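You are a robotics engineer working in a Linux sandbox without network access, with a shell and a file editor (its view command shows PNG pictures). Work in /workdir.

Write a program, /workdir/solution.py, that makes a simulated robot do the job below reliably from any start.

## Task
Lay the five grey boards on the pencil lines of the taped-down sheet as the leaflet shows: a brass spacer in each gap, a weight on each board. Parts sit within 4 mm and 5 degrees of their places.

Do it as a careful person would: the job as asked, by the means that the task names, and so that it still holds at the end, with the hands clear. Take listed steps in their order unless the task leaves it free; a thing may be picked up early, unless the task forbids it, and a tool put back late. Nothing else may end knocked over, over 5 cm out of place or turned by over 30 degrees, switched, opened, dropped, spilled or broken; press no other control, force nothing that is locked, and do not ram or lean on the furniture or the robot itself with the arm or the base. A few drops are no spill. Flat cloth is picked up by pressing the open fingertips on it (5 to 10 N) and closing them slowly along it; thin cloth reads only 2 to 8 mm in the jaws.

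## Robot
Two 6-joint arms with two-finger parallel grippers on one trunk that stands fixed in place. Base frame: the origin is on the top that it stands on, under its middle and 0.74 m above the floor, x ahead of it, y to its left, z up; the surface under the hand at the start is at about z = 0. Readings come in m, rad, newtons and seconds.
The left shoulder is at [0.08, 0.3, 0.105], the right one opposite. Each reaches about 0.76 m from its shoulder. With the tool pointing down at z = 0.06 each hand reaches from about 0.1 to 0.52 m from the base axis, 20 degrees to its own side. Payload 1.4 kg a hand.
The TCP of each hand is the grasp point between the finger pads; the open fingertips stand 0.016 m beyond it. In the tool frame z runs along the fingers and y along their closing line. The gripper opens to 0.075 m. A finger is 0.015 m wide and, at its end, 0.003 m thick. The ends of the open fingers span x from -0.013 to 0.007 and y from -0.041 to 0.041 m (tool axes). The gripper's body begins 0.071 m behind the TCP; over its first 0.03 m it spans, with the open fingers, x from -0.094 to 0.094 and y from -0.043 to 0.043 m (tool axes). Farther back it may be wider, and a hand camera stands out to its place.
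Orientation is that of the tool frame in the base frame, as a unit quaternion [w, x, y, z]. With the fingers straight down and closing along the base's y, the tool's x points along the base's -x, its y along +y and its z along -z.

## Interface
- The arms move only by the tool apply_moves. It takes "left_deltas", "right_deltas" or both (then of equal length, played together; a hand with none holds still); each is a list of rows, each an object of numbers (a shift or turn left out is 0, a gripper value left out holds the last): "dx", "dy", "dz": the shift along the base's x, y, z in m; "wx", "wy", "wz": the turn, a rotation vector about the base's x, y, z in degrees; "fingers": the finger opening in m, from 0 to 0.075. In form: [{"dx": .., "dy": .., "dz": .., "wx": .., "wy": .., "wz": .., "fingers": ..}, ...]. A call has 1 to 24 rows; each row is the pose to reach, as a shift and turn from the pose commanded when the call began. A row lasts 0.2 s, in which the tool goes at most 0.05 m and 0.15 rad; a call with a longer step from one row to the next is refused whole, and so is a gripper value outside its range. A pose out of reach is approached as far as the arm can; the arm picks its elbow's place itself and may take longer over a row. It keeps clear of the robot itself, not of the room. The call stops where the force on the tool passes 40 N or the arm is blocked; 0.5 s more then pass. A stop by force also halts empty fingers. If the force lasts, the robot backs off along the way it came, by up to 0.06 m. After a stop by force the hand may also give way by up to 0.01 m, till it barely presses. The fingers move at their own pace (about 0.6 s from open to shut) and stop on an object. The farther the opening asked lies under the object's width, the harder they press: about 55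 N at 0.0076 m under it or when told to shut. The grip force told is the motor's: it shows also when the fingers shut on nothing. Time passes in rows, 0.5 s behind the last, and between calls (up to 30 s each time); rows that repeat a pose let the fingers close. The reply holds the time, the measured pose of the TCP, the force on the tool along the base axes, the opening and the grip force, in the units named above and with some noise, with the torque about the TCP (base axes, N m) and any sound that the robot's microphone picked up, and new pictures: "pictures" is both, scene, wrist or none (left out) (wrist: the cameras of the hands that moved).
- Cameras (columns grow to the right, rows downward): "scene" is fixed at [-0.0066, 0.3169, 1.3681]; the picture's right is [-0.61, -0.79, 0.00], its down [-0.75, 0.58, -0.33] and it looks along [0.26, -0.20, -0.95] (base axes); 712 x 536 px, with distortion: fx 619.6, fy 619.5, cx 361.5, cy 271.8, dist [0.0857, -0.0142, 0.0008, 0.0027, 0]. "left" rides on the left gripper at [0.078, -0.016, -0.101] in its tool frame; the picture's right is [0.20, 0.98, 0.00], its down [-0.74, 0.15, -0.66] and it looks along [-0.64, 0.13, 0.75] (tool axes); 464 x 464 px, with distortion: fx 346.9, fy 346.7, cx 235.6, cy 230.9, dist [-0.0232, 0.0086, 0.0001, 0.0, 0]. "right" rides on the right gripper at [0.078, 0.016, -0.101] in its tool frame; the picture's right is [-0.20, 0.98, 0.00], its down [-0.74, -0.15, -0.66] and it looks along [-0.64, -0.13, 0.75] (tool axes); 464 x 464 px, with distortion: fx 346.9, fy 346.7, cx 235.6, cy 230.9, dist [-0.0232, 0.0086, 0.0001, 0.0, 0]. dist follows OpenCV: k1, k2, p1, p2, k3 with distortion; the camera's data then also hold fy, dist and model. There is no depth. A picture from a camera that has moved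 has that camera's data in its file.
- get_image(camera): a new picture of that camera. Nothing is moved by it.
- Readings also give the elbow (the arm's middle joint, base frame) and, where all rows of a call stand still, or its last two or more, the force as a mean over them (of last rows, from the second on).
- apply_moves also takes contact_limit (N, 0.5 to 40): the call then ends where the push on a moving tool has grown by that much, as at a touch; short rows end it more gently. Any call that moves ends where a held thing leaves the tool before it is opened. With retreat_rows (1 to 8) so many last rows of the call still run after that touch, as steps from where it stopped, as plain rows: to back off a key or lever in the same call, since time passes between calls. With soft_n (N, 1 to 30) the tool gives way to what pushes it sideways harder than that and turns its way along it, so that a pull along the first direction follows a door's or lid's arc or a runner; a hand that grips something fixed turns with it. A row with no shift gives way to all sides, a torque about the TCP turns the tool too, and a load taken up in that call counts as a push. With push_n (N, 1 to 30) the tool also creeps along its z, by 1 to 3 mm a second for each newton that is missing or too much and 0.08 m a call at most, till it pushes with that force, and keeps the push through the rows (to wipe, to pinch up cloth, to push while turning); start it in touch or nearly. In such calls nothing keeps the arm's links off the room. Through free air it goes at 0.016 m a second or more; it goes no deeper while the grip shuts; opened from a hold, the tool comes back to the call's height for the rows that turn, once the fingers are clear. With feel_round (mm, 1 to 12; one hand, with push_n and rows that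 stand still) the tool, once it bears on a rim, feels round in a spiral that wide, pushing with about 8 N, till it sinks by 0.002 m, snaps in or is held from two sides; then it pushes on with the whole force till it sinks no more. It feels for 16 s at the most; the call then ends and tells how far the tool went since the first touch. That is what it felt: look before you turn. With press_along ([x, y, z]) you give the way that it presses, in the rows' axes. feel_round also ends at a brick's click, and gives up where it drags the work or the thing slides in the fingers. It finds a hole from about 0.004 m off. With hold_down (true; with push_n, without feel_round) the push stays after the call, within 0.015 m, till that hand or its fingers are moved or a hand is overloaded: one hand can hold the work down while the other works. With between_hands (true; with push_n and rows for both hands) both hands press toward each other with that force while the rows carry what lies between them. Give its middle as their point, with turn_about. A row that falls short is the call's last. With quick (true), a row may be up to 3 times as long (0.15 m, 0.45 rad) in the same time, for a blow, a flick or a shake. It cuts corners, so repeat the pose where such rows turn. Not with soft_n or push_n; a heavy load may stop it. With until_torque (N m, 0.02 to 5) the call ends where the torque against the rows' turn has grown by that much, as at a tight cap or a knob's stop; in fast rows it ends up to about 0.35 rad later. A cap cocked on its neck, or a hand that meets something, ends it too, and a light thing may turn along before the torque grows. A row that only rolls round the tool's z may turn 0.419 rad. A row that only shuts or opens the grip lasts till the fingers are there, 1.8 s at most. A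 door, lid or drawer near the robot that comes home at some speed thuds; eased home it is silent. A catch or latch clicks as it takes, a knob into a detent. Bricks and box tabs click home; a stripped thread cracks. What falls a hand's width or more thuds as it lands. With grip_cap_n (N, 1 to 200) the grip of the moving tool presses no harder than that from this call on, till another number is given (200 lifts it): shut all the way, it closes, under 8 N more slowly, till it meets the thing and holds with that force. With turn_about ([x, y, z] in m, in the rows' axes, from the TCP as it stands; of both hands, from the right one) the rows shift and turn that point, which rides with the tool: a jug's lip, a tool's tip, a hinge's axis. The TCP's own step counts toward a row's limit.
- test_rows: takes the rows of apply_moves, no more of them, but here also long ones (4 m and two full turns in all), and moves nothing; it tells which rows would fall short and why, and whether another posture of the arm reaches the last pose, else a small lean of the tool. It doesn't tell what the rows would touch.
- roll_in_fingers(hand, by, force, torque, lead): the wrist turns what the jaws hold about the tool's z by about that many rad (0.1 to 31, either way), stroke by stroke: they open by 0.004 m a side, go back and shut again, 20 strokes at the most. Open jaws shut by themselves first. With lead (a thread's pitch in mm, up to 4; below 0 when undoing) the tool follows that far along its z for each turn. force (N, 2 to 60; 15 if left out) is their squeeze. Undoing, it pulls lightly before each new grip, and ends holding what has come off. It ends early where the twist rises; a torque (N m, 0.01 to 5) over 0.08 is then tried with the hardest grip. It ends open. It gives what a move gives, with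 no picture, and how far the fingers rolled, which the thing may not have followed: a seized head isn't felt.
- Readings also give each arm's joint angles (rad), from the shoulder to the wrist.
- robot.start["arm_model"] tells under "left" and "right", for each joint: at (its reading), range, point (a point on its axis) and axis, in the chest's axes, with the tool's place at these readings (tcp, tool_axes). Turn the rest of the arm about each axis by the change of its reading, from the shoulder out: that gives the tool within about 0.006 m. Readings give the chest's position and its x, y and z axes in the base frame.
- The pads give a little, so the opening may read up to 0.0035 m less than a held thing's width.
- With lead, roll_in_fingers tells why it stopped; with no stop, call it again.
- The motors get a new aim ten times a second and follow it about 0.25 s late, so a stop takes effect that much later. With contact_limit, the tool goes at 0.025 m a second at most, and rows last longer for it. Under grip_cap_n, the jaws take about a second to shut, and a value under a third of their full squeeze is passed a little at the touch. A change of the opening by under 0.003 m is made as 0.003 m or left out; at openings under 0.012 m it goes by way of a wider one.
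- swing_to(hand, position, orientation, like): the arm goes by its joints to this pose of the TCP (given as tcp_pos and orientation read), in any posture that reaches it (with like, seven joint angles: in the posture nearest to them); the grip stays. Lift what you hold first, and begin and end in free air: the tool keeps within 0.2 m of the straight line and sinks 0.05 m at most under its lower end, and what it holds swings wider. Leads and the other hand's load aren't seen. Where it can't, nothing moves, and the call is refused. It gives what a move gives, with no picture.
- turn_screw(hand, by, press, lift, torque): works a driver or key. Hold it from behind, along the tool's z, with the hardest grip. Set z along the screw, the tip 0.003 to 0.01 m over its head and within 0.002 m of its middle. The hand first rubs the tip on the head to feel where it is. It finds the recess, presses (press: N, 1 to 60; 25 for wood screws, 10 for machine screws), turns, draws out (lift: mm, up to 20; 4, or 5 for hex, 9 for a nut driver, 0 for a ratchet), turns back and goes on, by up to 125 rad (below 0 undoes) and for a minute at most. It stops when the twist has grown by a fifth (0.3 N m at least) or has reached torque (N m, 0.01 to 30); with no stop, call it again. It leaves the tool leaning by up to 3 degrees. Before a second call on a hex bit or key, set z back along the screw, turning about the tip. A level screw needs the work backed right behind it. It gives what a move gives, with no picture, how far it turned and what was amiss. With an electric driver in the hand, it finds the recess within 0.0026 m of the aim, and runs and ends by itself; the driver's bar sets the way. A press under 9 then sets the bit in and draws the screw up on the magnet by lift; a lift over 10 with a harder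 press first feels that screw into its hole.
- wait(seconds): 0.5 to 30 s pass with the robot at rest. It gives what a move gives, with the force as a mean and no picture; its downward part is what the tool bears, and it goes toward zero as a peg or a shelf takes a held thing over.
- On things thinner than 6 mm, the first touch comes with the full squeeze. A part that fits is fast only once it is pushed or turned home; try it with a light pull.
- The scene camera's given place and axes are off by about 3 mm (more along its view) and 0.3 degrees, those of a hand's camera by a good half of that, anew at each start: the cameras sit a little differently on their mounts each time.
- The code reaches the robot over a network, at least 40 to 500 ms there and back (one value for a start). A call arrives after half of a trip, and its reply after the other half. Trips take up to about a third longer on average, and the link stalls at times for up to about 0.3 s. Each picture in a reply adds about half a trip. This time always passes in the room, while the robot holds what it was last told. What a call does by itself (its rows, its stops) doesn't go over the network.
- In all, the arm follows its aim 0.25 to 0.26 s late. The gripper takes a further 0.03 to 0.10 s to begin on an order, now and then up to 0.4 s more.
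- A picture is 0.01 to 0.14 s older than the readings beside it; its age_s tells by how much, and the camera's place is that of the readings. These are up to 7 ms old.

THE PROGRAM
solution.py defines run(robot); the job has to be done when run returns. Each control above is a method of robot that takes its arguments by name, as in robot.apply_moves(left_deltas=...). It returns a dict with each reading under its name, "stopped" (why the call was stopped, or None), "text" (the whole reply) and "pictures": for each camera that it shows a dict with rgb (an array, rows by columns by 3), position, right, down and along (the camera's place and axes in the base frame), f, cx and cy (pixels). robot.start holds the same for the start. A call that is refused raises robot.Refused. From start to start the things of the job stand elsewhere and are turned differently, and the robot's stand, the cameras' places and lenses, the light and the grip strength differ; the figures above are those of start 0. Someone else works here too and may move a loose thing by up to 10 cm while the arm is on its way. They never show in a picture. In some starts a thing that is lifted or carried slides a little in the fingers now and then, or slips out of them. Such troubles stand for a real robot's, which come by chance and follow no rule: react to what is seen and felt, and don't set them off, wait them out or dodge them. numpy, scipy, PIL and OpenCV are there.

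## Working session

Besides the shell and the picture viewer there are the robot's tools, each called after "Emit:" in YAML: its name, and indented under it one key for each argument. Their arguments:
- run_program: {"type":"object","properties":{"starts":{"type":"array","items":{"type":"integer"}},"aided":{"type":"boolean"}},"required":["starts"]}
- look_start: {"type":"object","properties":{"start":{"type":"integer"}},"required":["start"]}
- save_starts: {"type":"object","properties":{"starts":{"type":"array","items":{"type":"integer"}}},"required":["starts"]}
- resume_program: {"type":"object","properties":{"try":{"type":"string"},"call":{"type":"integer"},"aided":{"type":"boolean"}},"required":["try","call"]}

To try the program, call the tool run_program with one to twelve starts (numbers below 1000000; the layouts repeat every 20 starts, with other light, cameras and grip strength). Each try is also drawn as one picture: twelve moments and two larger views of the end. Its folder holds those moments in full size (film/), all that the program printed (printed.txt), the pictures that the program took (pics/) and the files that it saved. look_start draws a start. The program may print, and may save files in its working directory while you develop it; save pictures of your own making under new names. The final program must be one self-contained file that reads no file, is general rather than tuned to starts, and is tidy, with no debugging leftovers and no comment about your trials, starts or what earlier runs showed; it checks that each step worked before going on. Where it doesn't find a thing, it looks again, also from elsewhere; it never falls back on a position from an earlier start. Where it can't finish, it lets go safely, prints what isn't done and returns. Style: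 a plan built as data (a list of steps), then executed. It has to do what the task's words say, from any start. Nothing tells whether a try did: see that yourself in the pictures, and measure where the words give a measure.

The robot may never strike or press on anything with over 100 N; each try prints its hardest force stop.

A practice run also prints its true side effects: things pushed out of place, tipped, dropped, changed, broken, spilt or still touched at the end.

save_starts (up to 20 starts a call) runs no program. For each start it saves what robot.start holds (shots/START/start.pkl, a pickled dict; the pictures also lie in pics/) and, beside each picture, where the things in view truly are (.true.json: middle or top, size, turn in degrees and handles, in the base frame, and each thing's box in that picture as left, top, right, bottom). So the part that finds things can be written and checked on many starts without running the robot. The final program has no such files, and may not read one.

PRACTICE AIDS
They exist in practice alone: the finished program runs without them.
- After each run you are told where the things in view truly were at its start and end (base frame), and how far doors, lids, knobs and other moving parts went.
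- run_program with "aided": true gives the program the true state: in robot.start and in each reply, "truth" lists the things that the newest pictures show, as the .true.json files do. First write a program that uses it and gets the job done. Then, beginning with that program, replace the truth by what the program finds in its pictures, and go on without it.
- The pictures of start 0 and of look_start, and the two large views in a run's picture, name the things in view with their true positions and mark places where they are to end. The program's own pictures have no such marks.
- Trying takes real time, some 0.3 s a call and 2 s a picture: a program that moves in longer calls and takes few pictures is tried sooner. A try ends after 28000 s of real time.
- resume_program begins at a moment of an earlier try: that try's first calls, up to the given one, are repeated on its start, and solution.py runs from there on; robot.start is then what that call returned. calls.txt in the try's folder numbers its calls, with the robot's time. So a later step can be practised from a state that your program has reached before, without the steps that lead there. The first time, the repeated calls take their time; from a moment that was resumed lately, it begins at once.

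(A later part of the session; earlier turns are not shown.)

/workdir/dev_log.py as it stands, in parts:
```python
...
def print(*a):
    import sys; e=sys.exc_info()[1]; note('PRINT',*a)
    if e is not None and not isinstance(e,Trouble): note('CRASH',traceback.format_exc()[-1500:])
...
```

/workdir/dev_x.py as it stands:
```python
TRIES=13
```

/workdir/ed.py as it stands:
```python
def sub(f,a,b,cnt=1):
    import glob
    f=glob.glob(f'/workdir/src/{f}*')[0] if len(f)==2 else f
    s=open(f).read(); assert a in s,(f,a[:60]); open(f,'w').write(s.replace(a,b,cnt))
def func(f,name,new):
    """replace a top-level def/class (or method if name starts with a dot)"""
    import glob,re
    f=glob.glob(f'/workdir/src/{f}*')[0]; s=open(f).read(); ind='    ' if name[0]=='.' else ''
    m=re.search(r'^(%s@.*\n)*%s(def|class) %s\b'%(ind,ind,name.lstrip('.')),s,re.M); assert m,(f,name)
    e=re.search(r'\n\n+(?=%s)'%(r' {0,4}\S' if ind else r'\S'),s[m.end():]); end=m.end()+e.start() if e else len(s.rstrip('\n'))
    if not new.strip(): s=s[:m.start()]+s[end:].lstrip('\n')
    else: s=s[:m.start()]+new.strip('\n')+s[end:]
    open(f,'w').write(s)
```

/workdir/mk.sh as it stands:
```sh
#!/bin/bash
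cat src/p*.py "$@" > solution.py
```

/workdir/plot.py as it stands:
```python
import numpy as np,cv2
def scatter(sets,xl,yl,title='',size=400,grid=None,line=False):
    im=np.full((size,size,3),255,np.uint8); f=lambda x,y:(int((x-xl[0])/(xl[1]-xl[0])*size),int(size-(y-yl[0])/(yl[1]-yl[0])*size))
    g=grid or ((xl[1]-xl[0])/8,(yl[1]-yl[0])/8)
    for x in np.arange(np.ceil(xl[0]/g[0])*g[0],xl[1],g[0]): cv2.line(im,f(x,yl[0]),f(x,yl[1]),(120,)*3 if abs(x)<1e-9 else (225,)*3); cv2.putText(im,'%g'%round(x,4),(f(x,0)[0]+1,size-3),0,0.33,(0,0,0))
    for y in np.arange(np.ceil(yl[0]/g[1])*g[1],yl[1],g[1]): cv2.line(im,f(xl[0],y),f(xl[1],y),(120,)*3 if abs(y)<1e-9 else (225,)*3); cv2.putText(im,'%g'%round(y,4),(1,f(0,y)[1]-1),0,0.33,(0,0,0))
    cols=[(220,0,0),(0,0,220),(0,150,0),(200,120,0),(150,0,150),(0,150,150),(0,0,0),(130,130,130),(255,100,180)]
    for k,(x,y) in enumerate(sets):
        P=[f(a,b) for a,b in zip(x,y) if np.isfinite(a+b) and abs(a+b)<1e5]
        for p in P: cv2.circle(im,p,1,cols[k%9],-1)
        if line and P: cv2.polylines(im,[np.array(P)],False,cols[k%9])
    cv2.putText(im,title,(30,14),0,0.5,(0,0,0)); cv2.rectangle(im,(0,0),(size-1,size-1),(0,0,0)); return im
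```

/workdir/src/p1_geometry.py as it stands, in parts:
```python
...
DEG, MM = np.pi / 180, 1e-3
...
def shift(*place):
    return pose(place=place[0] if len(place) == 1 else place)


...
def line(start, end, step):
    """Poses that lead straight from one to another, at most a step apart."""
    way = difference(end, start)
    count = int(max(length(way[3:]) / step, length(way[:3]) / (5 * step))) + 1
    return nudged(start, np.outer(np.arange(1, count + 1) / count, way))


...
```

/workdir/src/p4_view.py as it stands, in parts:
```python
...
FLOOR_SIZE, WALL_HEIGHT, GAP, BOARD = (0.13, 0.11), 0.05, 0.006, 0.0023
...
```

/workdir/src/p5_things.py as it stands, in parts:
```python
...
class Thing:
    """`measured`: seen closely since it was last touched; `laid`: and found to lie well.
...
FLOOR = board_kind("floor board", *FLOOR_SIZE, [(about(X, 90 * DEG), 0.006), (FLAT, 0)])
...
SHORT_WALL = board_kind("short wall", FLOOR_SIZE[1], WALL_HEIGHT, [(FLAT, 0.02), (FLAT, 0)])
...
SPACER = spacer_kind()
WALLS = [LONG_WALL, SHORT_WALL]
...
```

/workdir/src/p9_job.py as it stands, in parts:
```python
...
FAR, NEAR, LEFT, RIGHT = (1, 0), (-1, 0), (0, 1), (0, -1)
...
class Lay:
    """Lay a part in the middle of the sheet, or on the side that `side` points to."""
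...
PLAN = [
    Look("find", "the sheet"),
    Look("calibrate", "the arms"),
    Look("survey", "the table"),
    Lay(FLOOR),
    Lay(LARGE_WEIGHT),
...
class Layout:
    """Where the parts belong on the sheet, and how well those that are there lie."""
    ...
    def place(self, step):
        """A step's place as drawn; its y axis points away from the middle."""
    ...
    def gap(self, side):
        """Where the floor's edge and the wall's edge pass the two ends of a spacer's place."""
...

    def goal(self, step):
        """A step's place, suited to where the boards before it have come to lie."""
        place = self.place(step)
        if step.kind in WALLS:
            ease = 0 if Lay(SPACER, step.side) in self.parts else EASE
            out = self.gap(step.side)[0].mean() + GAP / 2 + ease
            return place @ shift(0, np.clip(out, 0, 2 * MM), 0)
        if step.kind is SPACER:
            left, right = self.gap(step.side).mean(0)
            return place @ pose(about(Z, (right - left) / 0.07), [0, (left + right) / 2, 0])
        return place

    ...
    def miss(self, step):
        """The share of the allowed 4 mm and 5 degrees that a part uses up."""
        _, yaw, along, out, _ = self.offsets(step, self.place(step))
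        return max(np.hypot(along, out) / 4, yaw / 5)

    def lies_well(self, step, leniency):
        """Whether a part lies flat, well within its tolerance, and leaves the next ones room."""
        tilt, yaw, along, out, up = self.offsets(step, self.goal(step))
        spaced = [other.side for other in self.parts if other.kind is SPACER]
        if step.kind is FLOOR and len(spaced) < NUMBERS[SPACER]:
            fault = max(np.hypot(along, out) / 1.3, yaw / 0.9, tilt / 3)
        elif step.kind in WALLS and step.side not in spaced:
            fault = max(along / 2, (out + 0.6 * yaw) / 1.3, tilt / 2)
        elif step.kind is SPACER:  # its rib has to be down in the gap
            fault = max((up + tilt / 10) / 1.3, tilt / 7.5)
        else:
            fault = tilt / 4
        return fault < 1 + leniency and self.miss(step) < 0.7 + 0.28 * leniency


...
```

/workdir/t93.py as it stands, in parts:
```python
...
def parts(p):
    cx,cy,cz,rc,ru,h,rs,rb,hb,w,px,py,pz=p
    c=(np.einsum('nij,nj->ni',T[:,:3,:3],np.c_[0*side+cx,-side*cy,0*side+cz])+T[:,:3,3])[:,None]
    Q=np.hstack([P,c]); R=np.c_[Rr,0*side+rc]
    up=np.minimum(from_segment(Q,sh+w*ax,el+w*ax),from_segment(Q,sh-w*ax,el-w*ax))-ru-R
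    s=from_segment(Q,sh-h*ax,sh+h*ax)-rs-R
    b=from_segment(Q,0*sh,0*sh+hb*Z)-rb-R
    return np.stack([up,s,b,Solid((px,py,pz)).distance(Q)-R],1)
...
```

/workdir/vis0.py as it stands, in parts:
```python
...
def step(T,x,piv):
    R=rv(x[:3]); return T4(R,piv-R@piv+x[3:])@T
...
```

```bash
cd /workdir && cat t153.py; cat dev_log.py; sed -n 1,80p dl.py
```

```text
# re-picks of spacers/weights on the sheet, and board shifts during spacer/weight handling
import gzip,pickle,glob,re,numpy as np,sys
from collections import Counter
C=Counter()
for f in sorted(glob.glob('runs/03[2-9]_*/small.gz')+glob.glob('runs/0[4-9]*/small.gz')):
    d=pickle.load(gzip.open(f)); L=open(f[:-8]+'events.txt').read().split('\n')
    if d['sheet'] is None: continue
    A=[(int(l.split()[0]),i) for i,l in enumerate(L) if ' ADVANCE ' in l or ' REVIEW' in l or ' END ' in l]
    def boards(lo,hi,first):
        o={}
        for e in d['views']:
            if lo<e['call']<=hi:
                for t in e['truth'] or []:
                    r=np.array(t['centre'])-d['sheet'][:3,3]
                    if t['name'][:4] in('grey','long','shor') and abs(r[:2]).max()<.12: o[tuple(np.rint(r[:2]/.09).astype(int).tolist())]=np.array(t['centre'])
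        return o
    for (c0,i0),(c1,i1) in zip(A,A[1:]):
        m=re.search(r'MOVE (spacer|small weight) \[(.*?)\] (\w+) cost (\d+) tilt (\d+) w ([\d.]+) (\w+)',L[i0+1])
        if not m: continue
        p=np.array(m[2].split(),float)/1e3-d['sheet'][:3,3]; re_=abs(p[:2]).min()<.02 and abs(p[:2]).max()<.12
        a,b=boards(0,c0,0),boards(c0,c1,0); mv={k:((b[k]-a[k])[:2]*1e3).round().tolist() for k in b if k in a and abs(b[k]-a[k]).max()>.0015}
        C[m[1],bool(re_),m[6],bool(mv)]+=1
        if re_ or mv: print(f[5:17],c0,m[1][:3],'RE' if re_ else '  ',m[3][0],m[5],m[6],L[i0-1][16:70] if re_ else '',mv,'DROP'*any('STOP' in l for l in L[i0:i1]))
print(sorted(C.items()))


import pickle, time, traceback
LOG=[]; EV=[]; STATE={}
def note(*a):
    EV.append(' '.join(str(x) for x in a)); open('events.txt','a').write('%5d %6.0f '%(STATE['robot'].n,STATE['robot'].t)+EV[-1]+'\n')
class Spy:
    def __init__(s,r): s.r=r; s.start=r.start; s.n=0; s.t=0; s.truth=None
    def __getattr__(s,k):
        if k.startswith('__'): raise AttributeError(k)
        f=getattr(s.r,k)
        if k=='Refused': return f
        def g(**kw):
            r=f(**kw); s.n+=1; s.t=r.get('t',s.t) or s.t
            if k=='get_image': s.truth=r.get('truth')
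            odd=[l for l in r['text'].split('\n') if not l.startswith(('t:','left_','right_','chest','left joints allow','right joints allow','stops so far'))] if k!='get_image' else []
            if odd or r.get('stopped'): note('STOP' if r.get('stopped') else 'TEXT',r.get('stopped'),' | '.join(odd)[:400],r.get('left_width'),r.get('right_width'))
            s.last=r
            return r
        return g
    def __reduce__(s): return (int,())
def keep(v,arm=None):
    job=STATE.get('job'); v.index=len(LOG)
    LOG.append(dict(tag=STATE.get('tag'),picture=dict(v.picture,rgb=cv2.imencode('.png',v.picture['rgb'])[1]),camera=v.camera,hand=v.hand_hulls,name=arm.name if arm else 'scene',white=None if arm is None else arm.white,
      joints=None if arm is None else arm.joints,aim=None if arm is None else arm.aim,tool=None if arm is None else arm.tool,width=None if arm is None else arm.width,truth=STATE['robot'].truth,call=STATE['robot'].n,
      things=[(t.kind.name,t.pose.copy(),t.laid,arm is not None and t is arm.holding) for t in job.room.things] if job and job.room else []))
_vi=View.__init__
def _init(s,picture,camera,white=None,hand=(),doubt=2*MM,mat=()): _vi(s,picture,camera,white,hand,doubt,mat); s.hand_hulls=hand
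View.__init__=_init
_hv=hand_view
def hand_view(arm,mat=()):
    v=_hv(arm,mat); keep(v,arm); return v
_sv=scene_view
def scene_view(arms,white=None):
    v=_sv(arms,white); keep(v); LOG[-1]['white']=white; return v
def f1(v,k=1e3): return '['+' '.join('%.1f'%(x*k) for x in v)+']'
def wrap(name,after=None,tag=True):
    f=globals()[name]
    def g(*a,**k):
        old=STATE.get('tag')
        if tag: STATE['tag']=name
        try: r=f(*a,**k)
        finally: STATE['tag']=old
        if after: after(r,*a,**k)
        return r
    globals()[name]=g
def _fit(r,thing,views,spread,reach=0.012,pivot=None):
    if STATE.get('tag')=='locate' or STATE.get('tag')=='put' and (reach==0.005 or r[1]>0.55):
        d=difference(r[0],thing.pose); note('  fit',STATE['tag'],thing.kind.name,[v.index for v in views],'%.2f'%r[1],f1(d[3:]),f1(d[:3],1/DEG))
    STATE.setdefault('fits',[]).append((STATE.get('tag'),thing.kind.name,[v.index for v in views],thing.pose,r[0],r[1])) if STATE.get('tag') in('locate','put') else 0
wrap('fit',_fit,False)
def _sight(r,room,arm):
    LOG[-1]['drift']=r[1]
wrap('sight',_sight,False)
wrap('calibrate',lambda r,room,arm:note('calibrated',arm.name,len(LOG)))
wrap('look_round',lambda r,room,*a:note('stock',len(LOG),' '.join(sorted(t.kind.name[0]+t.kind.name.split()[-1][:2] for t in room.things))) or [note('PRINT fallen',t.kind.name,f1(t.middle),'t%.0f'%(np.arccos(min(1,abs(t.pose[2,2])))/DEG)) for t in room.things if t.fallen])
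wrap('best_move',lambda m,*a:note('MOVE',m.thing.kind.name,f1(m.thing.middle),m.arm.name,'cost %.0f'%m.cost,'tilt %.0f'%(np.arccos(min(1,-m.tool[2,2]))/DEG),'w',m.grip.width,'final' if m.final else 'relay'))
wrap('locate'); wrap('put',lambda r,room,arm,*a:note('  put')); wrap('pick',lambda r,room,m:note('  picked, width',m.arm.width)); wrap('push',lambda r,room,arm,thing,grip,out,end:note('  pushed',arm.name,out,'tilt %.0f'%(np.arccos(min(1,-(end@grip.tool)[2,2]))/DEG),'miss [] []'))
_ease=Arm.ease
def ease(s,tools,shake=1.8,rest=8,**o):
    _ease(s,tools,shake,rest,**o); STATE.setdefault('ease',[]).append((s.name,STATE.get('tag'),s.load,shake,rest,tools[-1],s.tool,s.postures(tools[-1]),s.joints,s.aim,s.trim.copy(),STATE['robot'].n))
Arm.ease=ease
_adv=Job.advance
def checkpoint(job):
    STATE.setdefault('points',{})[STATE['robot'].n]=pickle.dumps(dict(sheet=job.room.sheet,white=job.room.white,full=np.packbits(job.room.full),things=[(t.kind.name,t.pose,t.fallen,t.laid,t.measured) for t in job.room.things],looks=[PLAN.index(r) for r in job.looks],
        parts={PLAN.index(k):job.room.things.index(t) for k,t in job.layout.parts.items()},
        arms=[{k:v for k,v in a.__dict__.items() if k not in('robot','sight','holding')} for a in job.arms],sights=[(dict(a.sight.picture,rgb=None),np.packbits(a.sight.free)) for a in job.arms]))
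def advance(s,step):
    checkpoint(s); note('ADVANCE',str(step)[4:]); _adv(s,step)
_me=Job.measure
def measure(s,thing):
    _me(s,thing); L=s.layout
    for step in [k for k,t in L.parts.items() if t is thing]:
        g=L.goal(step); d=difference(inverse(g)@nearest_like(L.parts[step],g),np.eye(4)); note('  => fault %.2f'%L.miss(step),f1(d[3:]),f1(d[:3],1/DEG))
Job.advance=advance; Job.measure=measure
_rev=Job.review
def review(s):
    checkpoint(s); note('REVIEW'); _rev(s); note('flagged',*[PLAN.index(k) for k,t in s.layout.parts.items() if not t.laid])
Job.review=review
_print=print
def print(*a):
    import sys; e=sys.exc_info()[1]; note('PRINT',*a)
    if e is not None and not isinstance(e,Trouble): note('CRASH',traceback.format_exc()[-1500:])
_ji=Job.__init__
def _jinit(s,robot): _ji(s,robot); STATE['job']=s
Job.__init__=_jinit
def restore(job,blob):
    d=pickle.loads(blob); KK={k.name:k for k in GRIPS}
    for a,e,(p,free) in zip(job.arms,d['arms'],d['sights']):
        a.__dict__.update(e); a.sight=View(dict(p,rgb=np.zeros((464,464,3),np.uint8)),np.eye(4)); a.sight.free=np.unpackbits(free)[:464*464].reshape(464,464)>0
    job.room=Room(d['sheet'],job.arms,d['white']); job.room.full=np.unpackbits(d['full'])[:job.room.full.size].reshape(ROOM_CELLS)>0
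    job.room.things=[Thing(KK[n],e[0],*([False]*(len(e)==3)+e[1:])) for n,*e in d['things']]; job.looks={PLAN[w] for w in d['looks']}; job.layout=Layout(d['sheet']); job.layout.parts={PLAN[k]:job.room.things[i] for k,i in d['parts'].items()}
    job.room.places=[Thing(s.kind,job.layout.place(s)) for s in PLAN if isinstance(s,Lay)]
_tr=travel
def travel(room,arm,goal,fingers=None):
    try: _tr(room,arm,goal,fingers)
    except NoWay:
        note('NOWAY',arm.name,f1(arm.joints,1/DEG),f1(goal,1/DEG)); STATE.setdefault('noway',[]).append(dict(name=arm.name,joints=arm.joints,goal=goal,full=np.packbits(room.full),things=[(t.kind.name,t.pose,t.laid) for t in room.things],held=arm.held if arm.holding else None)); raise
RESUME=None; UPTO=None
_run=run
def run(robot):
    spy=STATE['robot']=Spy(robot)
    if UPTO: del PLAN[UPTO:]
    if RESUME:
        import base64,zlib; call,blob=min(RESUME.items(),key=lambda e:abs(e[0]-robot.start['t']))[1]; _ex=Job.execute; Job.execute=lambda s,plan:(restore(s,zlib.decompress(base64.b64decode(blob))),_ex(s,plan)); spy.n=call
        if not spy.start.get('pictures') or 'left' not in spy.start['pictures'] or 'right' not in spy.start['pictures']:
            fake=dict(right=[1,0,0],down=[0,1,0],along=[0,0,1],position=[0,0,0]); spy.start=dict(spy.start,pictures=dict(left=fake,right=fake))
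    try: _run(spy)
    except Exception: note('CRASH',traceback.format_exc()[-1500:]); _print('crash')
    finally:
        job=STATE['job']; note('END',len(LOG),'views')
        data=dict(views=LOG,noway=STATE.get('noway'),fits=STATE.get('fits'),ease=STATE.get('ease'),points=STATE.get('points'),sheet=job.room.sheet if job.room else None,things=[(t.kind.name,t.pose,t.laid) for t in job.room.things] if job.room else [])
        for a in job.arms: data[a.name]=dict(errors=a.errors,sightings=a.sightings,mount=a.nominal_mount,white=a.white)
        pickle.dump(data,open('data.pkl','wb'))
        import gzip; pickle.dump(dict(data,views=[dict(e,picture=dict(e['picture'],rgb=None)) for e in LOG]),gzip.open('small.gz','wb'))
import pickle,glob,json,time,sys
for _f in sorted(glob.glob('/workdir/src/p*.py')): exec(compile(open(_f).read(),_f,'exec'))
import lib0
from lib0 import sheetof
from plot import scatter
np.set_printoptions(precision=2,suppress=True,linewidth=170)
def alltruth(n):
    out=[]
    for f in glob.glob(f'/workdir/shots/{n%20}/pics/*.true.json'):
        for t in json.load(open(f))['things']:
            if not any(o['name']==t['name'] and length(np.array(o['centre'])-t['centre'])<0.004 for o in out): out.append(t)
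    return out
SHEETS=[(.375,.06),(.375,.16),(.375,.16),(.375,.16),(.325,.01),(.375,.26),(.225,.16),(.325,.21),(.375,.06),(.375,.06),(.375,.01),(.375,.26),(.375,.06),(.375,.26),(.375,.16),(.375,.06),(.275,.11),(.275,.21),(.325,.06),(.375,.26)]
def toworld(sheet,n): return sheet@inverse(shift(*SHEETS[n%20],SHEET_HEIGHT))
def mkview(e,white=None,mat=()):
    p=dict(e['picture'],rgb=cv2.imdecode(e['picture']['rgb'],1)); v=View(p,e['camera'],e['white'] if white is None else white,e['hand'],mat=mat); v.tag=e['tag']; v.name=e['name']; v.e=e; return v
class FakeRobot:
    def __init__(s,n): s.start=pickle.load(open(f'/workdir/shots/{n%20}/start.pkl','rb'))
def mkarms(n,d=None):
    arms=[Arm(FakeRobot(n),k) for k in('left','right')]
    for a in arms:
        if d and a.name in d: a.errors=d[a.name]['errors']; a.nominal_mount=d[a.name]['mount']; a.white=d[a.name]['white']
    return arms
def loadrun(run):
    d=pickle.load(open(f'/workdir/runs/{run}/data.pkl','rb')); n=int(run.split('start')[1]); V=[]
    for e in d['views']:
        if e['tag']=='cal': continue
        v=mkview(e)
        if e['name']=='scene': v=mkview(e,paper_white(v,d['sheet'])); v.doubt=0.005
        V.append(v)
    W=toworld(d['sheet'],n); T=alltruth(n)
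    for t in T: t['at']=carried(W,t['centre'])
    return d,V,T
def show(v,gamma=0.75): return (255*np.clip(v.smooth*0.9,0,1)**gamma).astype(np.uint8)
RUNS=[f'007_start{n}' for n in (0,1,3,5,10,11,12,13,16,18)]
KN={'grey floor board':FLOOR,'long wall board':LONG_WALL,'short wall board':SHORT_WALL,'brass spacer':SPACER,'large iron weight':LARGE_WEIGHT,'small iron weight':SMALL_WEIGHT}
KK={k.name:k for k in KN.values()}
def bbmid(th):
    c=np.vstack([s.corners for s in th.kind.solids]); return carried(th.pose,(c.min(0)+c.max(0))/2)
def overlay(v,things,ctr=None,half=60,z=3,col=(255,0,0)):
    c=np.array([232,232.]) if ctr is None else v.project(ctr); x0,y0=(c-half).round()
    A=np.array([[z,0,(-x0+.5)*z-.5],[0,z,(-y0+.5)*z-.5]]); im=cv2.warpAffine(show(v),A,(int(2*half*z),)*2,flags=cv2.INTER_CUBIC)
    for th in things:
        for st,rows in outline(v,th.kind,th.pose,2).items():
            for u in v.project(rows[:,:3])@A[:,:2].T+A[:,2]: cv2.circle(im,tuple(np.rint(u*16).astype(int)),14,col,-1,cv2.LINE_AA,4)
    return im
def compare(things,T):
    used=set(); out=[]
    for t in T:
        if t['name'] not in KN: continue
        c=[th for th in things if th.kind is KN[t['name']] and length(bbmid(th)-t['at'])<0.03]
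        if not c: out.append(f"MISS {t['name']} {t['centre']}"); continue
        th=c[0]; used.add(th); e=(bbmid(th)-t['at'])*1e3; tilt=np.degrees(np.arccos(min(1,abs(th.pose[2,2]) if th.kind.stuff=='card' else th.pose[2,2])))
        if length(e)>4 or abs(tilt-t['tilt'])>8: out.append(f"{th.kind.name} {e.round(1)} {round(tilt)} {t['tilt']}")
    for th in things:
        if th not in used: out.append(f"EXTRA {th.kind.name} {(th.middle*1e3).round()}")
    return '; '.join(out)
def heightmap(room,things=()):
    h=np.zeros(ROOM_CELLS[:2]); ij=np.rint((room.unseen-ROOM_CORNER)/CELL).astype(int); np.maximum.at(h,(ij[:,0],ij[:,1]),room.unseen[:,2])
    im=cv2.applyColorMap(np.clip(h/0.3*255,0,255).astype(np.uint8),cv2.COLORMAP_TURBO)[::-1,::-1,::-1]; im=cv2.resize(im,None,fx=3,fy=3,interpolation=cv2.INTER_NEAREST).copy()
    px=lambda P:np.rint(np.c_[(ROOM_CELLS[1]-.5-(P[:,1]-ROOM_CORNER[1])/CELL)*3,(ROOM_CELLS[0]-.5-(P[:,0]-ROOM_CORNER[0])/CELL)*3]).astype(np.int32)
    cv2.polylines(im,[px(carried(room.sheet,rectangle(MAT,MAT)))],True,(255,255,255))
    for th in room.things: cv2.polylines(im,[cv2.convexHull(px(np.vstack(th.hulls())))],True,(255,255,0))
    return im
def runtruth(d,upto=10**9):
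    out=[]
    for e in d['views'][:upto]:
        for t in e['truth'] or []:
            if not any(o['name']==t['name'] and length(np.array(o['centre'])-t['centre'])<0.004 for o in out): out.append(dict(t))
    return out
def firstsurvey(run):
    d=pickle.load(open(f'/workdir/runs/{run}/data.pkl','rb')); n=int(run.split('start')[1]); E=d['views']
    i0=max(i for i,e in enumerate(E) if e['tag']=='calibrate')+1; i1=i0+1
    while i1<len(E) and E[i1]['tag']=='look_round': i1+=1
    sc=mkview(E[i0]); sc=mkview(E[i0],paper_white(sc,d['sheet'])); sc.doubt=0.005
    T=runtruth(d,i1); W=toworld(d['sheet'],n)
    for t in T: t['at']=carried(W,t['centre'])
    V=[mkview(e) for e in E[i0+1:i1]]
    for i,v in enumerate(V): v.index=i0+1+i
    return d,sc,V,T
```

```bash
cd /workdir && export OMP_NUM_THREADS=1 && python t153.py | grep -E " spa |^\[" | cut -c1-170 | tail -70; python t153.py | tail -1
```

```text
036_start204 396 spa RE r 43 0.012 > fault 0.81 [0.5 1.6 0.8] [-1.2 0.1 0.8] {} 
036_start207 294 spa RE r 44 0.012 > fault 1.31 [0.2 1.8 2.0] [10.5 0.3 -0.4] {} 
036_start219 358 spa RE l 45 0.026 > fault 0.84 [1.2 2.0 -0.1] [1.8 -1.3 -0.4] {} 
036_start219 384 spa RE l 30 0.026 > fault 0.86 [0.3 2.3 -0.1] [1.6 -1.9 -0.4] {} 
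036_start219 407 spa RE l 44 0.026 > fault 1.14 [-0.5 3.4 0.1] [1.4 -1.0 -0.6] {} 
036_start219 477 spa RE l 9 0.012 > fault 0.90 [-2.3 0.8 -0.0] [2.8 0.1 0.2] {(0, -1): [0.0, -3.0]} 
036_start233 374 spa RE l 19 0.012 > fault 1.25 [-0.0 -6.5 1.4] [1.1 0.9 0.6] {} 
036_start233 423 spa RE l 12 0.026 > fault 1.89 [7.6 -0.6 0.1] [6.0 -1.0 0.1] {} 
037_start200 411 spa RE l 43 0.026 > fault 0.83 [0.3 1.2 0.2] [6.7 -0.2 0.1] {} 
037_start200 433 spa RE l 24 0.026 > fault 0.80 [-0.9 0.8 0.1] [6.4 -0.3 -0.3] {} 
037_start200 456 spa RE l 42 0.026 > fault 1.11 [-1.4 2.2 -0.0] [5.6 -0.3 0.1] {} 
037_start200 480 spa RE l 23 0.026 > fault 1.02 [1.3 1.8 0.3] [5.4 0.2 -0.2] {} 
037_start200 502 spa RE l 42 0.026 > fault 1.03 [1.0 1.9 0.1] [6.1 -0.3 -0.1] {} 
037_start200 525 spa RE r 33 0.026 > fault 1.12 [1.1 2.3 0.3] [5.4 0.1 0.2] {} 
037_start202 322 spa RE l 8 0.012 > fault 1.24 [3.9 1.8 0.2] [0.6 0.7 0.2] {} 
037_start229 354 spa RE r 43 0.012 > fault 0.86 [-3.4 -0.5 -0.1] [2.7 -0.3 0.9] {} 
037_start229 442 spa RE l 7 0.026 > fault 0.81 [3.1 1.4 0.1] [2.4 0.0 0.1] {} 
037_start229 521 spa RE r 18 0.012 > fault 2.61 [1.5 4.9 2.0] [-0.4 0.5 -12.9] {} 
037_start235 289 spa    l 36 0.026  {(1, 0): [2.0, 0.0]} 
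037_start235 312 spa RE r 43 0.026 > fault 0.92 [-0.3 3.3 0.0] [7.3 -0.4 -0.2] {} 
037_start235 360 spa RE l 42 0.012 > fault 0.78 [1.5 1.6 -0.2] [3.2 0.7 0.1] {} 
037_start235 383 spa RE r 42 0.012 > fault 0.81 [3.2 -0.4 0.0] [-0.2 0.6 -0.4] {} 
037_start235 407 spa RE l 42 0.012 > fault 1.36 [3.5 3.0 0.2] [2.2 0.7 0.8] {} 
037_start241 325 spa    r 43 0.012  {(1, 0): [2.0, 0.0]} 
037_start241 348 spa RE r 43 0.012 > fault 0.84 [-2.8 -0.1 -0.1] [6.7 -0.4 -0.6] {} 
037_start241 376 spa RE l 34 0.026 > fault 1.18 [-2.3 -3.0 2.4] [-9.4 0.1 0.7] {} 
037_start241 466 spa RE r 44 0.012 > fault 1.78 [-7.0 1.3 0.3] [1.5 -0.5 0.0] {} 
037_start241 490 spa RE l 27 0.012 > fault 1.41 [5.6 -0.0 0.3] [1.8 -1.5 -0.2] {} DROP
037_start241 534 spa RE r 28 0.012 > fault 1.81 [4.7 -5.7 2.6] [-0.3 -0.1 1.1] {} 
038_start223 364 spa RE l 43 0.012 > fault 0.92 [-3.7 -0.6 0.1] [-0.1 0.2 -0.3] {(0, 0): [0.0, -2.0]} DROP
038_start223 435 spa    r 17 0.012  {(0, -1): [1.0, -2.0]} 
038_start234 354 spa    r 43 0.026  {(-1, 0): [-2.0, 0.0]} 
040_start203 388 spa RE r 44 0.012 > fault 0.47 [0.7 2.6 2.3] [10.6 0.4 -0.5] {} 
040_start206 406 spa    r 36 0.012  {(-1, 0): [-2.0, -1.0]} 
040_start211 328 spa RE l 27 0.026 > fault 0.27 [0.3 -2.1 2.2] [-9.3 -0.5 -0.5] {} 
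040_start211 395 spa RE l 9 0.012 > fault 0.83 [-1.2 1.1 -0.3] [0.4 0.2 0.3] {} 
043_start214 361 spa    r 11 0.026  {(0, 1): [1.0, 2.0]} 
043_start214 385 spa RE l 8 0.012 > fault 0.95 [0.4 3.1 -0.0] [0.2 1.2 0.5] {} 
043_start218 389 spa RE r 43 0.012 > fault 0.25 [-0.7 -1.2 2.3] [-5.9 -0.8 0.0] {(0, 0): [0.0, 2.0]} 
043_start240 396 spa RE r 43 0.012 > fault 0.92 [3.5 -0.6 0.3] [-4.7 0.2 -0.3] {(0, 0): [3.0, 0.0], (1, 0): [3.0, -1.0]} 
043_start247 279 spa    l 28 0.026  {(0, -1): [1.0, 3.0]} 
044_start240 810 spa RE r 43 0.012 > fault 0.91 [1.7 0.2 -0.5] [2.7 -0.3 -0.3] {(1, 0): [6.0, 0.0]} 
044_start240 834 spa RE r 48 0.012 > fault 1.27 [2.7 1.2 0.3] [1.4 -0.1 -0.2] {} 
044_start240 857 spa RE r 48 0.012 > fault 0.84 [-0.1 0.1 -0.0] [1.1 -0.2 0.2] {} 
044_start240 879 spa RE r 43 0.012 > fault 0.94 [0.5 0.5 0.1] [1.3 -0.1 0.4] {} 
044_start240 901 spa RE l 48 0.012 > fault 1.31 [2.9 1.2 0.3] [1.5 0.0 -0.5] {} 
044_start240 927 spa RE r 39 0.012 > fault 0.86 [-0.1 0.0 0.3] [-0.5 -4.3 -1.8] {} 
[(('small weight', False, '0.018', False), 154), (('small weight', False, '0.0294', False), 1), (('small weight', True, '0.018', False), 6), (('spacer', False, '0.004', F
[(('small weight', False, '0.018', False), 154), (('small weight', False, '0.0294', False), 1), (('small weight', True, '0.018', False), 6), (('spacer', False, '0.004', False), 4), (('spacer', False, '0.012', False), 119), (('spacer', False, '0.012', True), 3), (('spacer', False, '0.02', False), 1), (('spacer', False, '0.026', False), 55), (('spacer', False, '0.026', True), 4), (('spacer', True, '0.012', False), 21), (('spacer', True, '0.012', True), 5), (('spacer', True, '0.026', False), 14)]
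```

```bash
cd /workdir && export OMP_NUM_THREADS=1 && python - <<'E'
from ed import *
sub('p9','''        return fault < 1 + leniency and self.miss(step) < 0.7 + 0.28 * leniency
''','''        allowed = 0.7 + 0.28 * leniency
        if step.kind in (*WALLS, SPACER):  # they cannot lie farther in than the floor lets them
            allowed = max(allowed, min(self.overhang(step.side) / (4 * MM) + 0.15, 0.98))
        return fault < 1 + leniency and self.miss(step) < allowed
''')
sub('p9','''    def goal(self, step):
''','''    def overhang(self, side):
        """How far the floor's edge lies beyond its pencil line."""
        return self.gap(side)[0].mean() + GAP / 2

    def goal(self, step):
''')
sub('p9','''            out = self.gap(step.side)[0].mean() + GAP / 2 + ease
            return place @ shift(0, np.clip(out, 0, 2 * MM), 0)
''','''            return place @ shift(0, np.clip(self.overhang(step.side) + ease, 0, 2 * MM), 0)
''')
E
./mk.sh dev_log.py dev_x.py && python -c "import solution" && awk 'length>100' src/*.py; cat > t160.py <<'E'
from dl import *
L=Layout(shift(.375,.06,.012))
for s in PLAN:
    if isinstance(s,Lay): L.parts[s]=Thing(s.kind,L.goal(s))
print([L.lies_well(s,0) for s in L.parts],[round(L.overhang(s)*1e3,2) for s in (FAR,NEAR,LEFT,RIGHT)])
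for s in (Lay(FLOOR),Lay(SHORT_WALL,FAR),Lay(SPACER,FAR)): L.parts[s].pose=shift(.003,0,0)@L.place(s)
print([bool(L.lies_well(s,0)) for s in L.parts],[round(L.overhang(s)*1e3,2) for s in (FAR,NEAR,LEFT,RIGHT)])
E
python t160.py | cut -c1-300
```

```text
[np.True_, np.True_, np.True_, np.True_, np.True_, np.True_, np.True_, np.True_, np.True_, np.True_, np.True_, np.True_, np.True_, np.True_] [np.float64(0.0), np.float64(0.0), np.float64(0.0), np.float64(0.0)]
[False, True, True, True, True, True, True, True, True, True, True, True, True, True] [np.float64(3.0), np.float64(-3.0), np.float64(0.0), np.float64(0.0)]
```

Emit:
run_program:
  starts: [221,238,242,244,245,248,250,252]
  aided: true

```text
start 221: the program ran to its end; ended at 1216 s after 565 calls; force stops 0; side effects: none; picture: runs/046_start221/film.png
truly, at the start (base frame, m): grey floor board middle [0.515, -0.2, 0.061], turned 0.0 degrees; long wall board middle [0.471, 0.483, 0.021], turned -89.0 degrees; long wall board middle [0.472, 0.41, 0.021], turned -90.0 degrees; short wall board middle [0.324, 0.492, 0.021], turned -88.0 degrees; short wall board middle [0.32, 0.401, 0.021], turned -73.0 degrees; brass spacer middle [0.644, -0.084, 0.012], turned 133.0 degrees; brass spacer middle [0.233, -0.162, 0.012], turned 80.0 degrees; brass spacer middle [0.351, -0.05, 0.021], turned -109.0 degrees; brass spacer middle [0.201, -0.232, 0.012], turned 51.0 degrees; large iron weight middle [0.168, -0.078, 0.022], turned -25.0 degrees; small iron weight middle [0.589, -0.249, 0.022], turned 68.0 degrees; small iron weight middle [0.325, -0.279, 0.022], turned -2.0 degrees; small iron weight middle [0.184, 0.05, 0.022], turned -151.0 degrees; small iron weight middle [0.421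, -0.224, 0.022], turned 63.0 degrees; six-sided bottom board middle [0.33, -0.375, 0.059], turned -180.0 degrees; pressing pad middle [0.465, -0.375, 0.015], turned -90.0 degrees
truly, at the end (base frame, m): grey floor board middle [0.374, 0.16, 0.013], turned -90.0 degrees; long wall board middle [0.374, 0.248, 0.013], turned -90.0 degrees; long wall board middle [0.374, 0.072, 0.013], turned -90.0 degrees; short wall board middle [0.276, 0.16, 0.013], turned -179.0 degrees; short wall board middle [0.472, 0.16, 0.013], turned 180.0 degrees; brass spacer middle [0.305, 0.158, 0.024], turned 180.0 degrees; brass spacer middle [0.376, 0.219, 0.024], turned 90.0 degrees; brass spacer middle [0.443, 0.162, 0.024], turned 0.0 degrees; brass spacer middle [0.375, 0.101, 0.024], turned 90.0 degrees; large iron weight middle [0.375, 0.159, 0.036], turned -25.0 degrees; small iron weight middle [0.277, 0.159, 0.036], turned 109.0 degrees; small iron weight middle [0.375, 0.249, 0.036], turned 8.0 degrees; small iron weight middle [0.474, 0.16, 0.036], turned 30.0 degrees; small iron weight middle [0.375, 0.072, 0.036], turned 79.0 degrees; small wall board middle [0.31, -0.515, 0.029], turned -90.0 degrees; six-sided bottom board middle [0.33, -0.375, 0.059], turned -180.0 degrees

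start 238: the program ran to its end; ended at 1244 s after 571 calls; force stops 0; side effects: none; picture: runs/046_start238/film.png
truly, at the start (base frame, m): grey floor board middle [0.465, -0.3, 0.061], turned 0.0 degrees; long wall board middle [0.419, 0.391, 0.021], turned -96.0 degrees; long wall board middle [0.422, 0.3, 0.021], turned -92.0 degrees; short wall board middle [0.275, 0.389, 0.021], turned -99.0 degrees; brass spacer middle [0.148, -0.227, 0.012], turned -147.0 degrees; brass spacer middle [0.193, -0.196, 0.009], turned -2.0 degrees; brass spacer middle [0.31, -0.286, 0.02], turned 95.0 degrees; brass spacer middle [0.489, -0.187, 0.012], turned -85.0 degrees; large iron weight middle [0.353, -0.347, 0.022], turned 107.0 degrees; small iron weight middle [0.38, -0.208, 0.022], turned 128.0 degrees; small iron weight middle [0.418, -0.35, 0.022], turned 174.0 degrees; small iron weight middle [0.617, -0.342, 0.022], turned -172.0 degrees; small iron weight middle [0.624, -0.212, 0.022], turned 162.0 degrees; pressing pad middle [0.415, -0.475, 0.015], turned -90.0 degrees; leaflet middle [0.6, 0.08, 0.133], turned -91.0 degrees; small wall board middle [0.404, -0.615, 0.029], turned -90.0 degrees
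truly, at the end (base frame, m): grey floor board middle [0.326, 0.06, 0.013], turned -89.0 degrees; long wall board middle [0.325, 0.147, 0.013], turned -90.0 degrees; long wall board middle [0.324, -0.027, 0.013], turned -90.0 degrees; short wall board middle [0.229, 0.06, 0.013], turned -180.0 degrees; short wall board middle [0.422, 0.06, 0.013], turned -180.0 degrees; brass spacer middle [0.324, 0.001, 0.024], turned -90.0 degrees; brass spacer middle [0.257, 0.06, 0.024], turned 0.0 degrees; brass spacer middle [0.394, 0.061, 0.024], turned -179.0 degrees; brass spacer middle [0.326, 0.118, 0.024], turned -90.0 degrees; large iron weight middle [0.326, 0.061, 0.036], turned 135.0 degrees; small iron weight middle [0.326, 0.148, 0.036], turned -165.0 degrees; small iron weight middle [0.424, 0.06, 0.036], turned -140.0 degrees; small iron weight middle [0.327, -0.028, 0.036], turned -161.0 degrees; small iron weight middle [0.223, 0.058, 0.036], turned 172.0 degrees; six-sided bottom board middle [0.28, -0.475, 0.059], turned -180.0 degrees; small wall board middle [0.26, -0.615, 0.029], turned -90.0 degrees

start 242: the program ran to its end; ended at 1598 s after 710 calls; force stops 0; side effects: none; picture: runs/046_start242/film.png
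truly, at the start (base frame, m): grey floor board middle [0.515, -0.2, 0.061], turned 0.0 degrees; long wall board middle [0.472, 0.49, 0.021], turned -88.0 degrees; long wall board middle [0.472, 0.4, 0.021], turned -92.0 degrees; short wall board middle [0.322, 0.49, 0.021], turned -91.0 degrees; short wall board middle [0.327, 0.396, 0.021], turned -92.0 degrees; brass spacer middle [0.442, -0.244, 0.012], turned 53.0 degrees; brass spacer middle [0.11, -0.135, 0.012], turned 141.0 degrees; large iron weight middle [0.492, -0.059, 0.022], turned -100.0 degrees; small iron weight middle [0.408, -0.137, 0.022], turned -115.0 degrees; small iron weight middle [0.623, -0.248, 0.022], turned -71.0 degrees; small iron weight middle [0.128, -0.009, 0.022], turned 86.0 degrees; six-sided bottom board middle [0.33, -0.375, 0.059], turned -180.0 degrees; pressing pad middle [0.465, -0.375, 0.015], turned -90.0 degrees; small wall board middle [0.382, -0.515, 0.029], turned -90.0 degrees; small wall board middle [0.418, -0.515, 0.029], turned -90.0 degrees; small wall board middle [0.346, -0.515, 0.029], turned -90.0 degrees
truly, at the end (base frame, m): grey floor board middle [0.375, 0.159, 0.013], turned -90.0 degrees; long wall board middle [0.374, 0.247, 0.013], turned -90.0 degrees; long wall board middle [0.374, 0.071, 0.013], turned -90.0 degrees; short wall board middle [0.278, 0.16, 0.013], turned 180.0 degrees; short wall board middle [0.473, 0.16, 0.013], turned 180.0 degrees; brass spacer middle [0.374, 0.101, 0.024], turned 89.0 degrees; brass spacer middle [0.375, 0.218, 0.024], turned -90.0 degrees; brass spacer middle [0.306, 0.16, 0.024], turned 0.0 degrees; brass spacer middle [0.445, 0.16, 0.024], turned 0.0 degrees; large iron weight middle [0.373,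 0.161, 0.036], turned -92.0 degrees; small iron weight middle [0.374, 0.25, 0.036], turned -113.0 degrees; small iron weight middle [0.277, 0.158, 0.036], turned -56.0 degrees; small iron weight middle [0.475, 0.159, 0.036], turned -69.0 degrees; small wall board middle [0.31, -0.515, 0.029], turned -90.0 degrees; six-sided bottom board middle [0.33, -0.375, 0.059], turned -180.0 degrees; small wall board middle [0.346, -0.515, 0.029], turned -90.0 degrees

start 244: the program ran to its end; ended at 1027 s after 499 calls; force stops 0; side effects: none; picture: runs/046_start244/film.png
truly, at the start (base frame, m): grey floor board middle [0.465, -0.35, 0.061], turned 0.0 degrees; long wall board middle [0.419, 0.344, 0.021], turned -92.0 degrees; long wall board middle [0.422, 0.25, 0.021], turned -92.0 degrees; short wall board middle [0.279, 0.346, 0.021], turned -87.0 degrees; short wall board middle [0.279, 0.243, 0.021], turned -88.0 degrees; brass spacer middle [0.425, -0.226, 0.012], turned 3.0 degrees; brass spacer middle [0.522, -0.235, 0.012], turned 149.0 degrees; brass spacer middle [0.539, -0.342, 0.012], turned 83.0 degrees; brass spacer middle [0.399, -0.409, 0.012], turned -1.0 degrees; large iron weight middle [0.367, -0.282, 0.022], turned 84.0 degrees; small iron weight middle [0.621, -0.322, 0.022], turned -77.0 degrees; small iron weight middle [0.623, -0.231, 0.022], turned 63.0 degrees; small iron weight middle [0.158, -0.375, 0.022], turned 100.0 degrees; pressing pad middle [0.415, -0.525, 0.015], turned -90.0 degrees; six-sided bottom board middle [0.28, -0.525, 0.059], turned -180.0 degrees; leaflet middle [0.594, 0.04, 0.133], turned -90.0 degrees
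truly, at the end (base frame, m): grey floor board middle [0.325, 0.01, 0.013], turned -90.0 degrees; long wall board middle [0.324, 0.097, 0.013], turned -90.0 degrees; long wall board middle [0.325, -0.077, 0.013], turned -90.0 degrees; short wall board middle [0.423, 0.009, 0.013], turned -180.0 degrees; brass spacer middle [0.324, 0.07, 0.024], turned -90.0 degrees; brass spacer middle [0.322, -0.049, 0.024], turned 89.0 degrees; brass spacer middle [0.258, 0.012, 0.024], turned -180.0 degrees; brass spacer middle [0.394, 0.01, 0.024], turned 0.0 degrees; large iron weight middle [0.325, 0.01, 0.036], turned 86.0 degrees; small iron weight middle [0.424, 0.012, 0.036], turned -172.0 degrees; six-sided bottom board middle [0.28, -0.525, 0.059], turned -180.0 degrees; small wall board middle [0.26, -0.665, 0.029], turned -90.0 degrees; small wall board middle [0.296, -0.665, 0.029], turned -90.0 degrees; small wall board middle [0.332, -0.665, 0.029], turned -90.0 degrees; small wall board middle [0.368, -0.665, 0.029], turned -90.0 degrees; pressing pad middle [0.415, -0.525, 0.015], turned -90.0 degrees

start 245: the program ran to its end; ended at 1501 s after 737 calls; force stops 0; side effects: none; picture: runs/046_start245/film.png
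truly, at the start (base frame, m): grey floor board middle [0.515, -0.1, 0.061], turned 0.0 degrees; long wall board middle [0.469, 0.592, 0.021], turned -86.0 degrees; long wall board middle [0.472, 0.498, 0.021], turned -89.0 degrees; short wall board middle [0.324, 0.586, 0.021], turned -89.0 degrees; short wall board middle [0.332, 0.495, 0.021], turned -92.0 degrees; brass spacer middle [0.661, 0.024, 0.012], turned -96.0 degrees; brass spacer middle [0.155, -0.17, 0.012], turned -157.0 degrees; brass spacer middle [0.64, -0.135, 0.012], turned -9.0 degrees; brass spacer middle [0.411, 0.017, 0.012], turned 88.0 degrees; large iron weight middle [0.501, 0.053, 0.022], turned -92.0 degrees; small iron weight middle [0.397, -0.131, 0.022], turned 11.0 degrees; small iron weight middle [0.403, -0.056, 0.022], turned 72.0 degrees; small iron weight middle [0.114, 0.004, 0.022], turned 17.0 degrees; small iron weight middle [0.45, -0.189, 0.022], turned -170.0 degrees; six-sided bottom board middle [0.33, -0.275, 0.059], turned -180.0 degrees; pressing pad middle [0.465, -0.275, 0.015], turned -90.0 degrees
truly, at the end (base frame, m): grey floor board middle [0.375, 0.259, 0.013], turned -90.0 degrees; long wall board middle [0.376, 0.346, 0.013], turned -90.0 degrees; long wall board middle [0.375, 0.173, 0.013], turned -90.0 degrees; short wall board middle [0.277, 0.26, 0.013], turned -180.0 degrees; short wall board middle [0.47, 0.26, 0.013], turned 0.0 degrees; brass spacer middle [0.306, 0.259, 0.024], turned 180.0 degrees; brass spacer middle [0.374, 0.316, 0.024], turned 90.0 degrees; brass spacer middle [0.374, 0.201, 0.024], turned 90.0 degrees; brass spacer middle [0.442, 0.26, 0.024], turned 180.0 degrees; large iron weight middle [0.375, 0.259, 0.036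], turned -90.0 degrees; small iron weight middle [0.276, 0.26, 0.036], turned 36.0 degrees; small iron weight middle [0.475, 0.258, 0.036], turned 98.0 degrees; small iron weight middle [0.375, 0.347, 0.036], turned 17.0 degrees; small iron weight middle [0.375, 0.172, 0.036], turned -103.0 degrees; small wall board middle [0.31, -0.415, 0.029], turned -90.0 degrees; small wall board middle [0.346, -0.415, 0.029], turned -90.0 degrees

start 248: the program ran to its end; ended at 1431 s after 627 calls; force stops 0; side effects: none; picture: runs/046_start248/film.png
truly, at the start (base frame, m): grey floor board middle [0.515, -0.3, 0.061], turned 0.0 degrees; long wall board middle [0.469, 0.385, 0.021], turned -91.0 degrees; long wall board middle [0.464, 0.305, 0.021], turned -84.0 degrees; short wall board middle [0.324, 0.382, 0.021], turned -91.0 degrees; short wall board middle [0.322, 0.3, 0.021], turned -87.0 degrees; brass spacer middle [0.453, -0.248, 0.012], turned 1.0 degrees; brass spacer middle [0.385, -0.15, 0.009], turned 180.0 degrees; brass spacer middle [0.09, -0.112, 0.012], turned 112.0 degrees; brass spacer middle [0.236, -0.398, 0.012], turned -111.0 degrees; large iron weight middle [0.61, -0.344, 0.022], turned 112.0 degrees; small iron weight middle [0.467, -0.38, 0.022], turned -154.0 degrees; small iron weight middle [0.115, -0.174, 0.022], turned -150.0 degrees; small iron weight middle [0.444, -0.139, 0.022], turned 179.0 degrees; small iron weight middle [0.398, -0.262, 0.022], turned -9.0 degrees; six-sided bottom board middle [0.33, -0.475, 0.059], turned -180.0 degrees; small wall board middle [0.31, -0.615, 0.029], turned -90.0 degrees
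truly, at the end (base frame, m): grey floor board middle [0.375, 0.06, 0.013], turned -90.0 degrees; long wall board middle [0.375, 0.147, 0.013], turned -90.0 degrees; long wall board middle [0.376, -0.028, 0.013], turned -90.0 degrees; short wall board middle [0.277, 0.06, 0.013], turned -180.0 degrees; short wall board middle [0.472, 0.06, 0.013], turned 180.0 degrees; brass spacer middle [0.442, 0.062, 0.024], turned 0.0 degrees; brass spacer middle [0.305, 0.06, 0.024], turned 0.0 degrees; brass spacer middle [0.376, 0.001, 0.024], turned 90.0 degrees; brass spacer middle [0.374, 0.117, 0.024], turned 90.0 degrees; large iron weight middle [0.375, 0.06, 0.036], turned 141.0 degrees; small iron weight middle [0.476, 0.062, 0.036], turned -143.0 degrees; small iron weight middle [0.277, 0.059, 0.036], turned 136.0 degrees; small iron weight middle [0.375, 0.149, 0.036], turned -161.0 degrees; small iron weight middle [0.376, -0.029, 0.036], turned -4.0 degrees; six-sided bottom board middle [0.33, -0.475, 0.059], turned -180.0 degrees; small wall board middle [0.31, -0.615, 0.029], turned -90.0 degrees

start 250: the program ran to its end; ended at 1400 s after 639 calls; force stops 0; side effects: none; picture: runs/046_start250/film.png
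truly, at the start (base frame, m): grey floor board middle [0.515, -0.35, 0.061], turned 0.0 degrees; long wall board middle [0.472, 0.34, 0.021], turned -88.0 degrees; long wall board middle [0.47, 0.248, 0.021], turned -96.0 degrees; short wall board middle [0.326, 0.336, 0.021], turned -85.0 degrees; short wall board middle [0.322, 0.248, 0.021], turned -80.0 degrees; brass spacer middle [0.336, -0.166, 0.009], turned 104.0 degrees; brass spacer middle [0.169, -0.114, 0.012], turned 42.0 degrees; brass spacer middle [0.391, -0.428, 0.012], turned -71.0 degrees; brass spacer middle [0.189, -0.375, 0.012], turned -126.0 degrees; large iron weight middle [0.586, -0.241, 0.022], turned 57.0 degrees; small iron weight middle [0.683, -0.296, 0.022], turned -47.0 degrees; small iron weight middle [0.555, -0.43, 0.022], turned 170.0 degrees; small iron weight middle [0.463, -0.172, 0.022], turned -140.0 degrees; small iron weight middle [0.442, -0.23, 0.022], turned -124.0 degrees; six-sided bottom board middle [0.33, -0.525, 0.059], turned -180.0 degrees; pressing pad middle [0.465, -0.525, 0.015], turned -90.0 degrees
truly, at the end (base frame, m): grey floor board middle [0.375, 0.011, 0.013], turned -90.0 degrees; long wall board middle [0.375, 0.098, 0.013], turned -90.0 degrees; long wall board middle [0.375, -0.076, 0.013], turned -90.0 degrees; short wall board middle [0.277, 0.01, 0.013], turned 180.0 degrees; short wall board middle [0.474, 0.009, 0.013], turned 180.0 degrees; brass spacer middle [0.307, 0.011, 0.024], turned 0.0 degrees; brass spacer middle [0.375, 0.068, 0.024], turned 90.0 degrees; brass spacer middle [0.445, 0.01, 0.024], turned 0.0 degrees; brass spacer middle [0.374, -0.047, 0.024], turned 91.0 degrees; large iron weight middle [0.375, 0.01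, 0.036], turned 69.0 degrees; small iron weight middle [0.376, -0.079, 0.036], turned -44.0 degrees; small iron weight middle [0.377, 0.099, 0.036], turned -144.0 degrees; small iron weight middle [0.475, 0.009, 0.036], turned -140.0 degrees; small iron weight middle [0.275, 0.009, 0.036], turned -118.0 degrees; six-sided bottom board middle [0.33, -0.525, 0.059], turned -180.0 degrees; small wall board middle [0.31, -0.665, 0.029], turned -90.0 degrees

start 252: the program ran to its end; ended at 1660 s after 765 calls; force stops 0; side effects: none; picture: runs/046_start252/film.png
truly, at the start (base frame, m): grey floor board middle [0.515, -0.3, 0.061], turned 0.0 degrees; long wall board middle [0.471, 0.383, 0.021], turned -84.0 degrees; long wall board middle [0.472, 0.3, 0.021], turned -92.0 degrees; short wall board middle [0.322, 0.39, 0.021], turned -91.0 degrees; short wall board middle [0.33, 0.306, 0.021], turned -83.0 degrees; brass spacer middle [0.337, -0.143, 0.021], turned -22.0 degrees; brass spacer middle [0.315, -0.212, 0.019], turned -90.0 degrees; brass spacer middle [0.338, -0.286, 0.021], turned 37.0 degrees; brass spacer middle [0.186, -0.287, 0.012], turned 18.0 degrees; large iron weight middle [0.444, -0.193, 0.022], turned 10.0 degrees; small iron weight middle [0.447, -0.393, 0.022], turned 177.0 degrees; small iron weight middle [0.622, -0.289, 0.022], turned -141.0 degrees; small iron weight middle [0.426, -0.309, 0.022], turned -118.0 degrees; small iron weight middle [0.292, -0.372, 0.022], turned 30.0 degrees; pressing pad middle [0.465, -0.475, 0.015], turned -90.0 degrees; leaflet middle [0.644, 0.09, 0.133], turned -90.0 degrees
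truly, at the end (base frame, m): grey floor board middle [0.375, 0.061, 0.013], turned -90.0 degrees; long wall board middle [0.375, 0.148, 0.013], turned -90.0 degrees; long wall board middle [0.374, -0.028, 0.013], turned -90.0 degrees; short wall board middle [0.278, 0.059, 0.013], turned -180.0 degrees; short wall board middle [0.473, 0.06, 0.013], turned -180.0 degrees; brass spacer middle [0.445, 0.06, 0.024], turned 0.0 degrees; brass spacer middle [0.375, 0.0, 0.024], turned -90.0 degrees; brass spacer middle [0.375, 0.119, 0.024], turned 90.0 degrees; brass spacer middle [0.307, 0.06, 0.024], turned -180.0 degrees; large iron weight middle [0.375, 0.06, 0.036], turned 26.0 degrees; small iron weight middle [0.474, 0.06, 0.036], turned -98.0 degrees; small iron weight middle [0.276, 0.062, 0.036], turned -134.0 degrees; small iron weight middle [0.375, 0.15, 0.036], turned -45.0 degrees; small iron weight middle [0.375, -0.031, 0.036], turned 71.0 degrees; six-sided bottom board middle [0.33, -0.475, 0.059], turned -180.0 degrees; small wall board middle [0.31, -0.615, 0.029], turned -90.0 degrees
```

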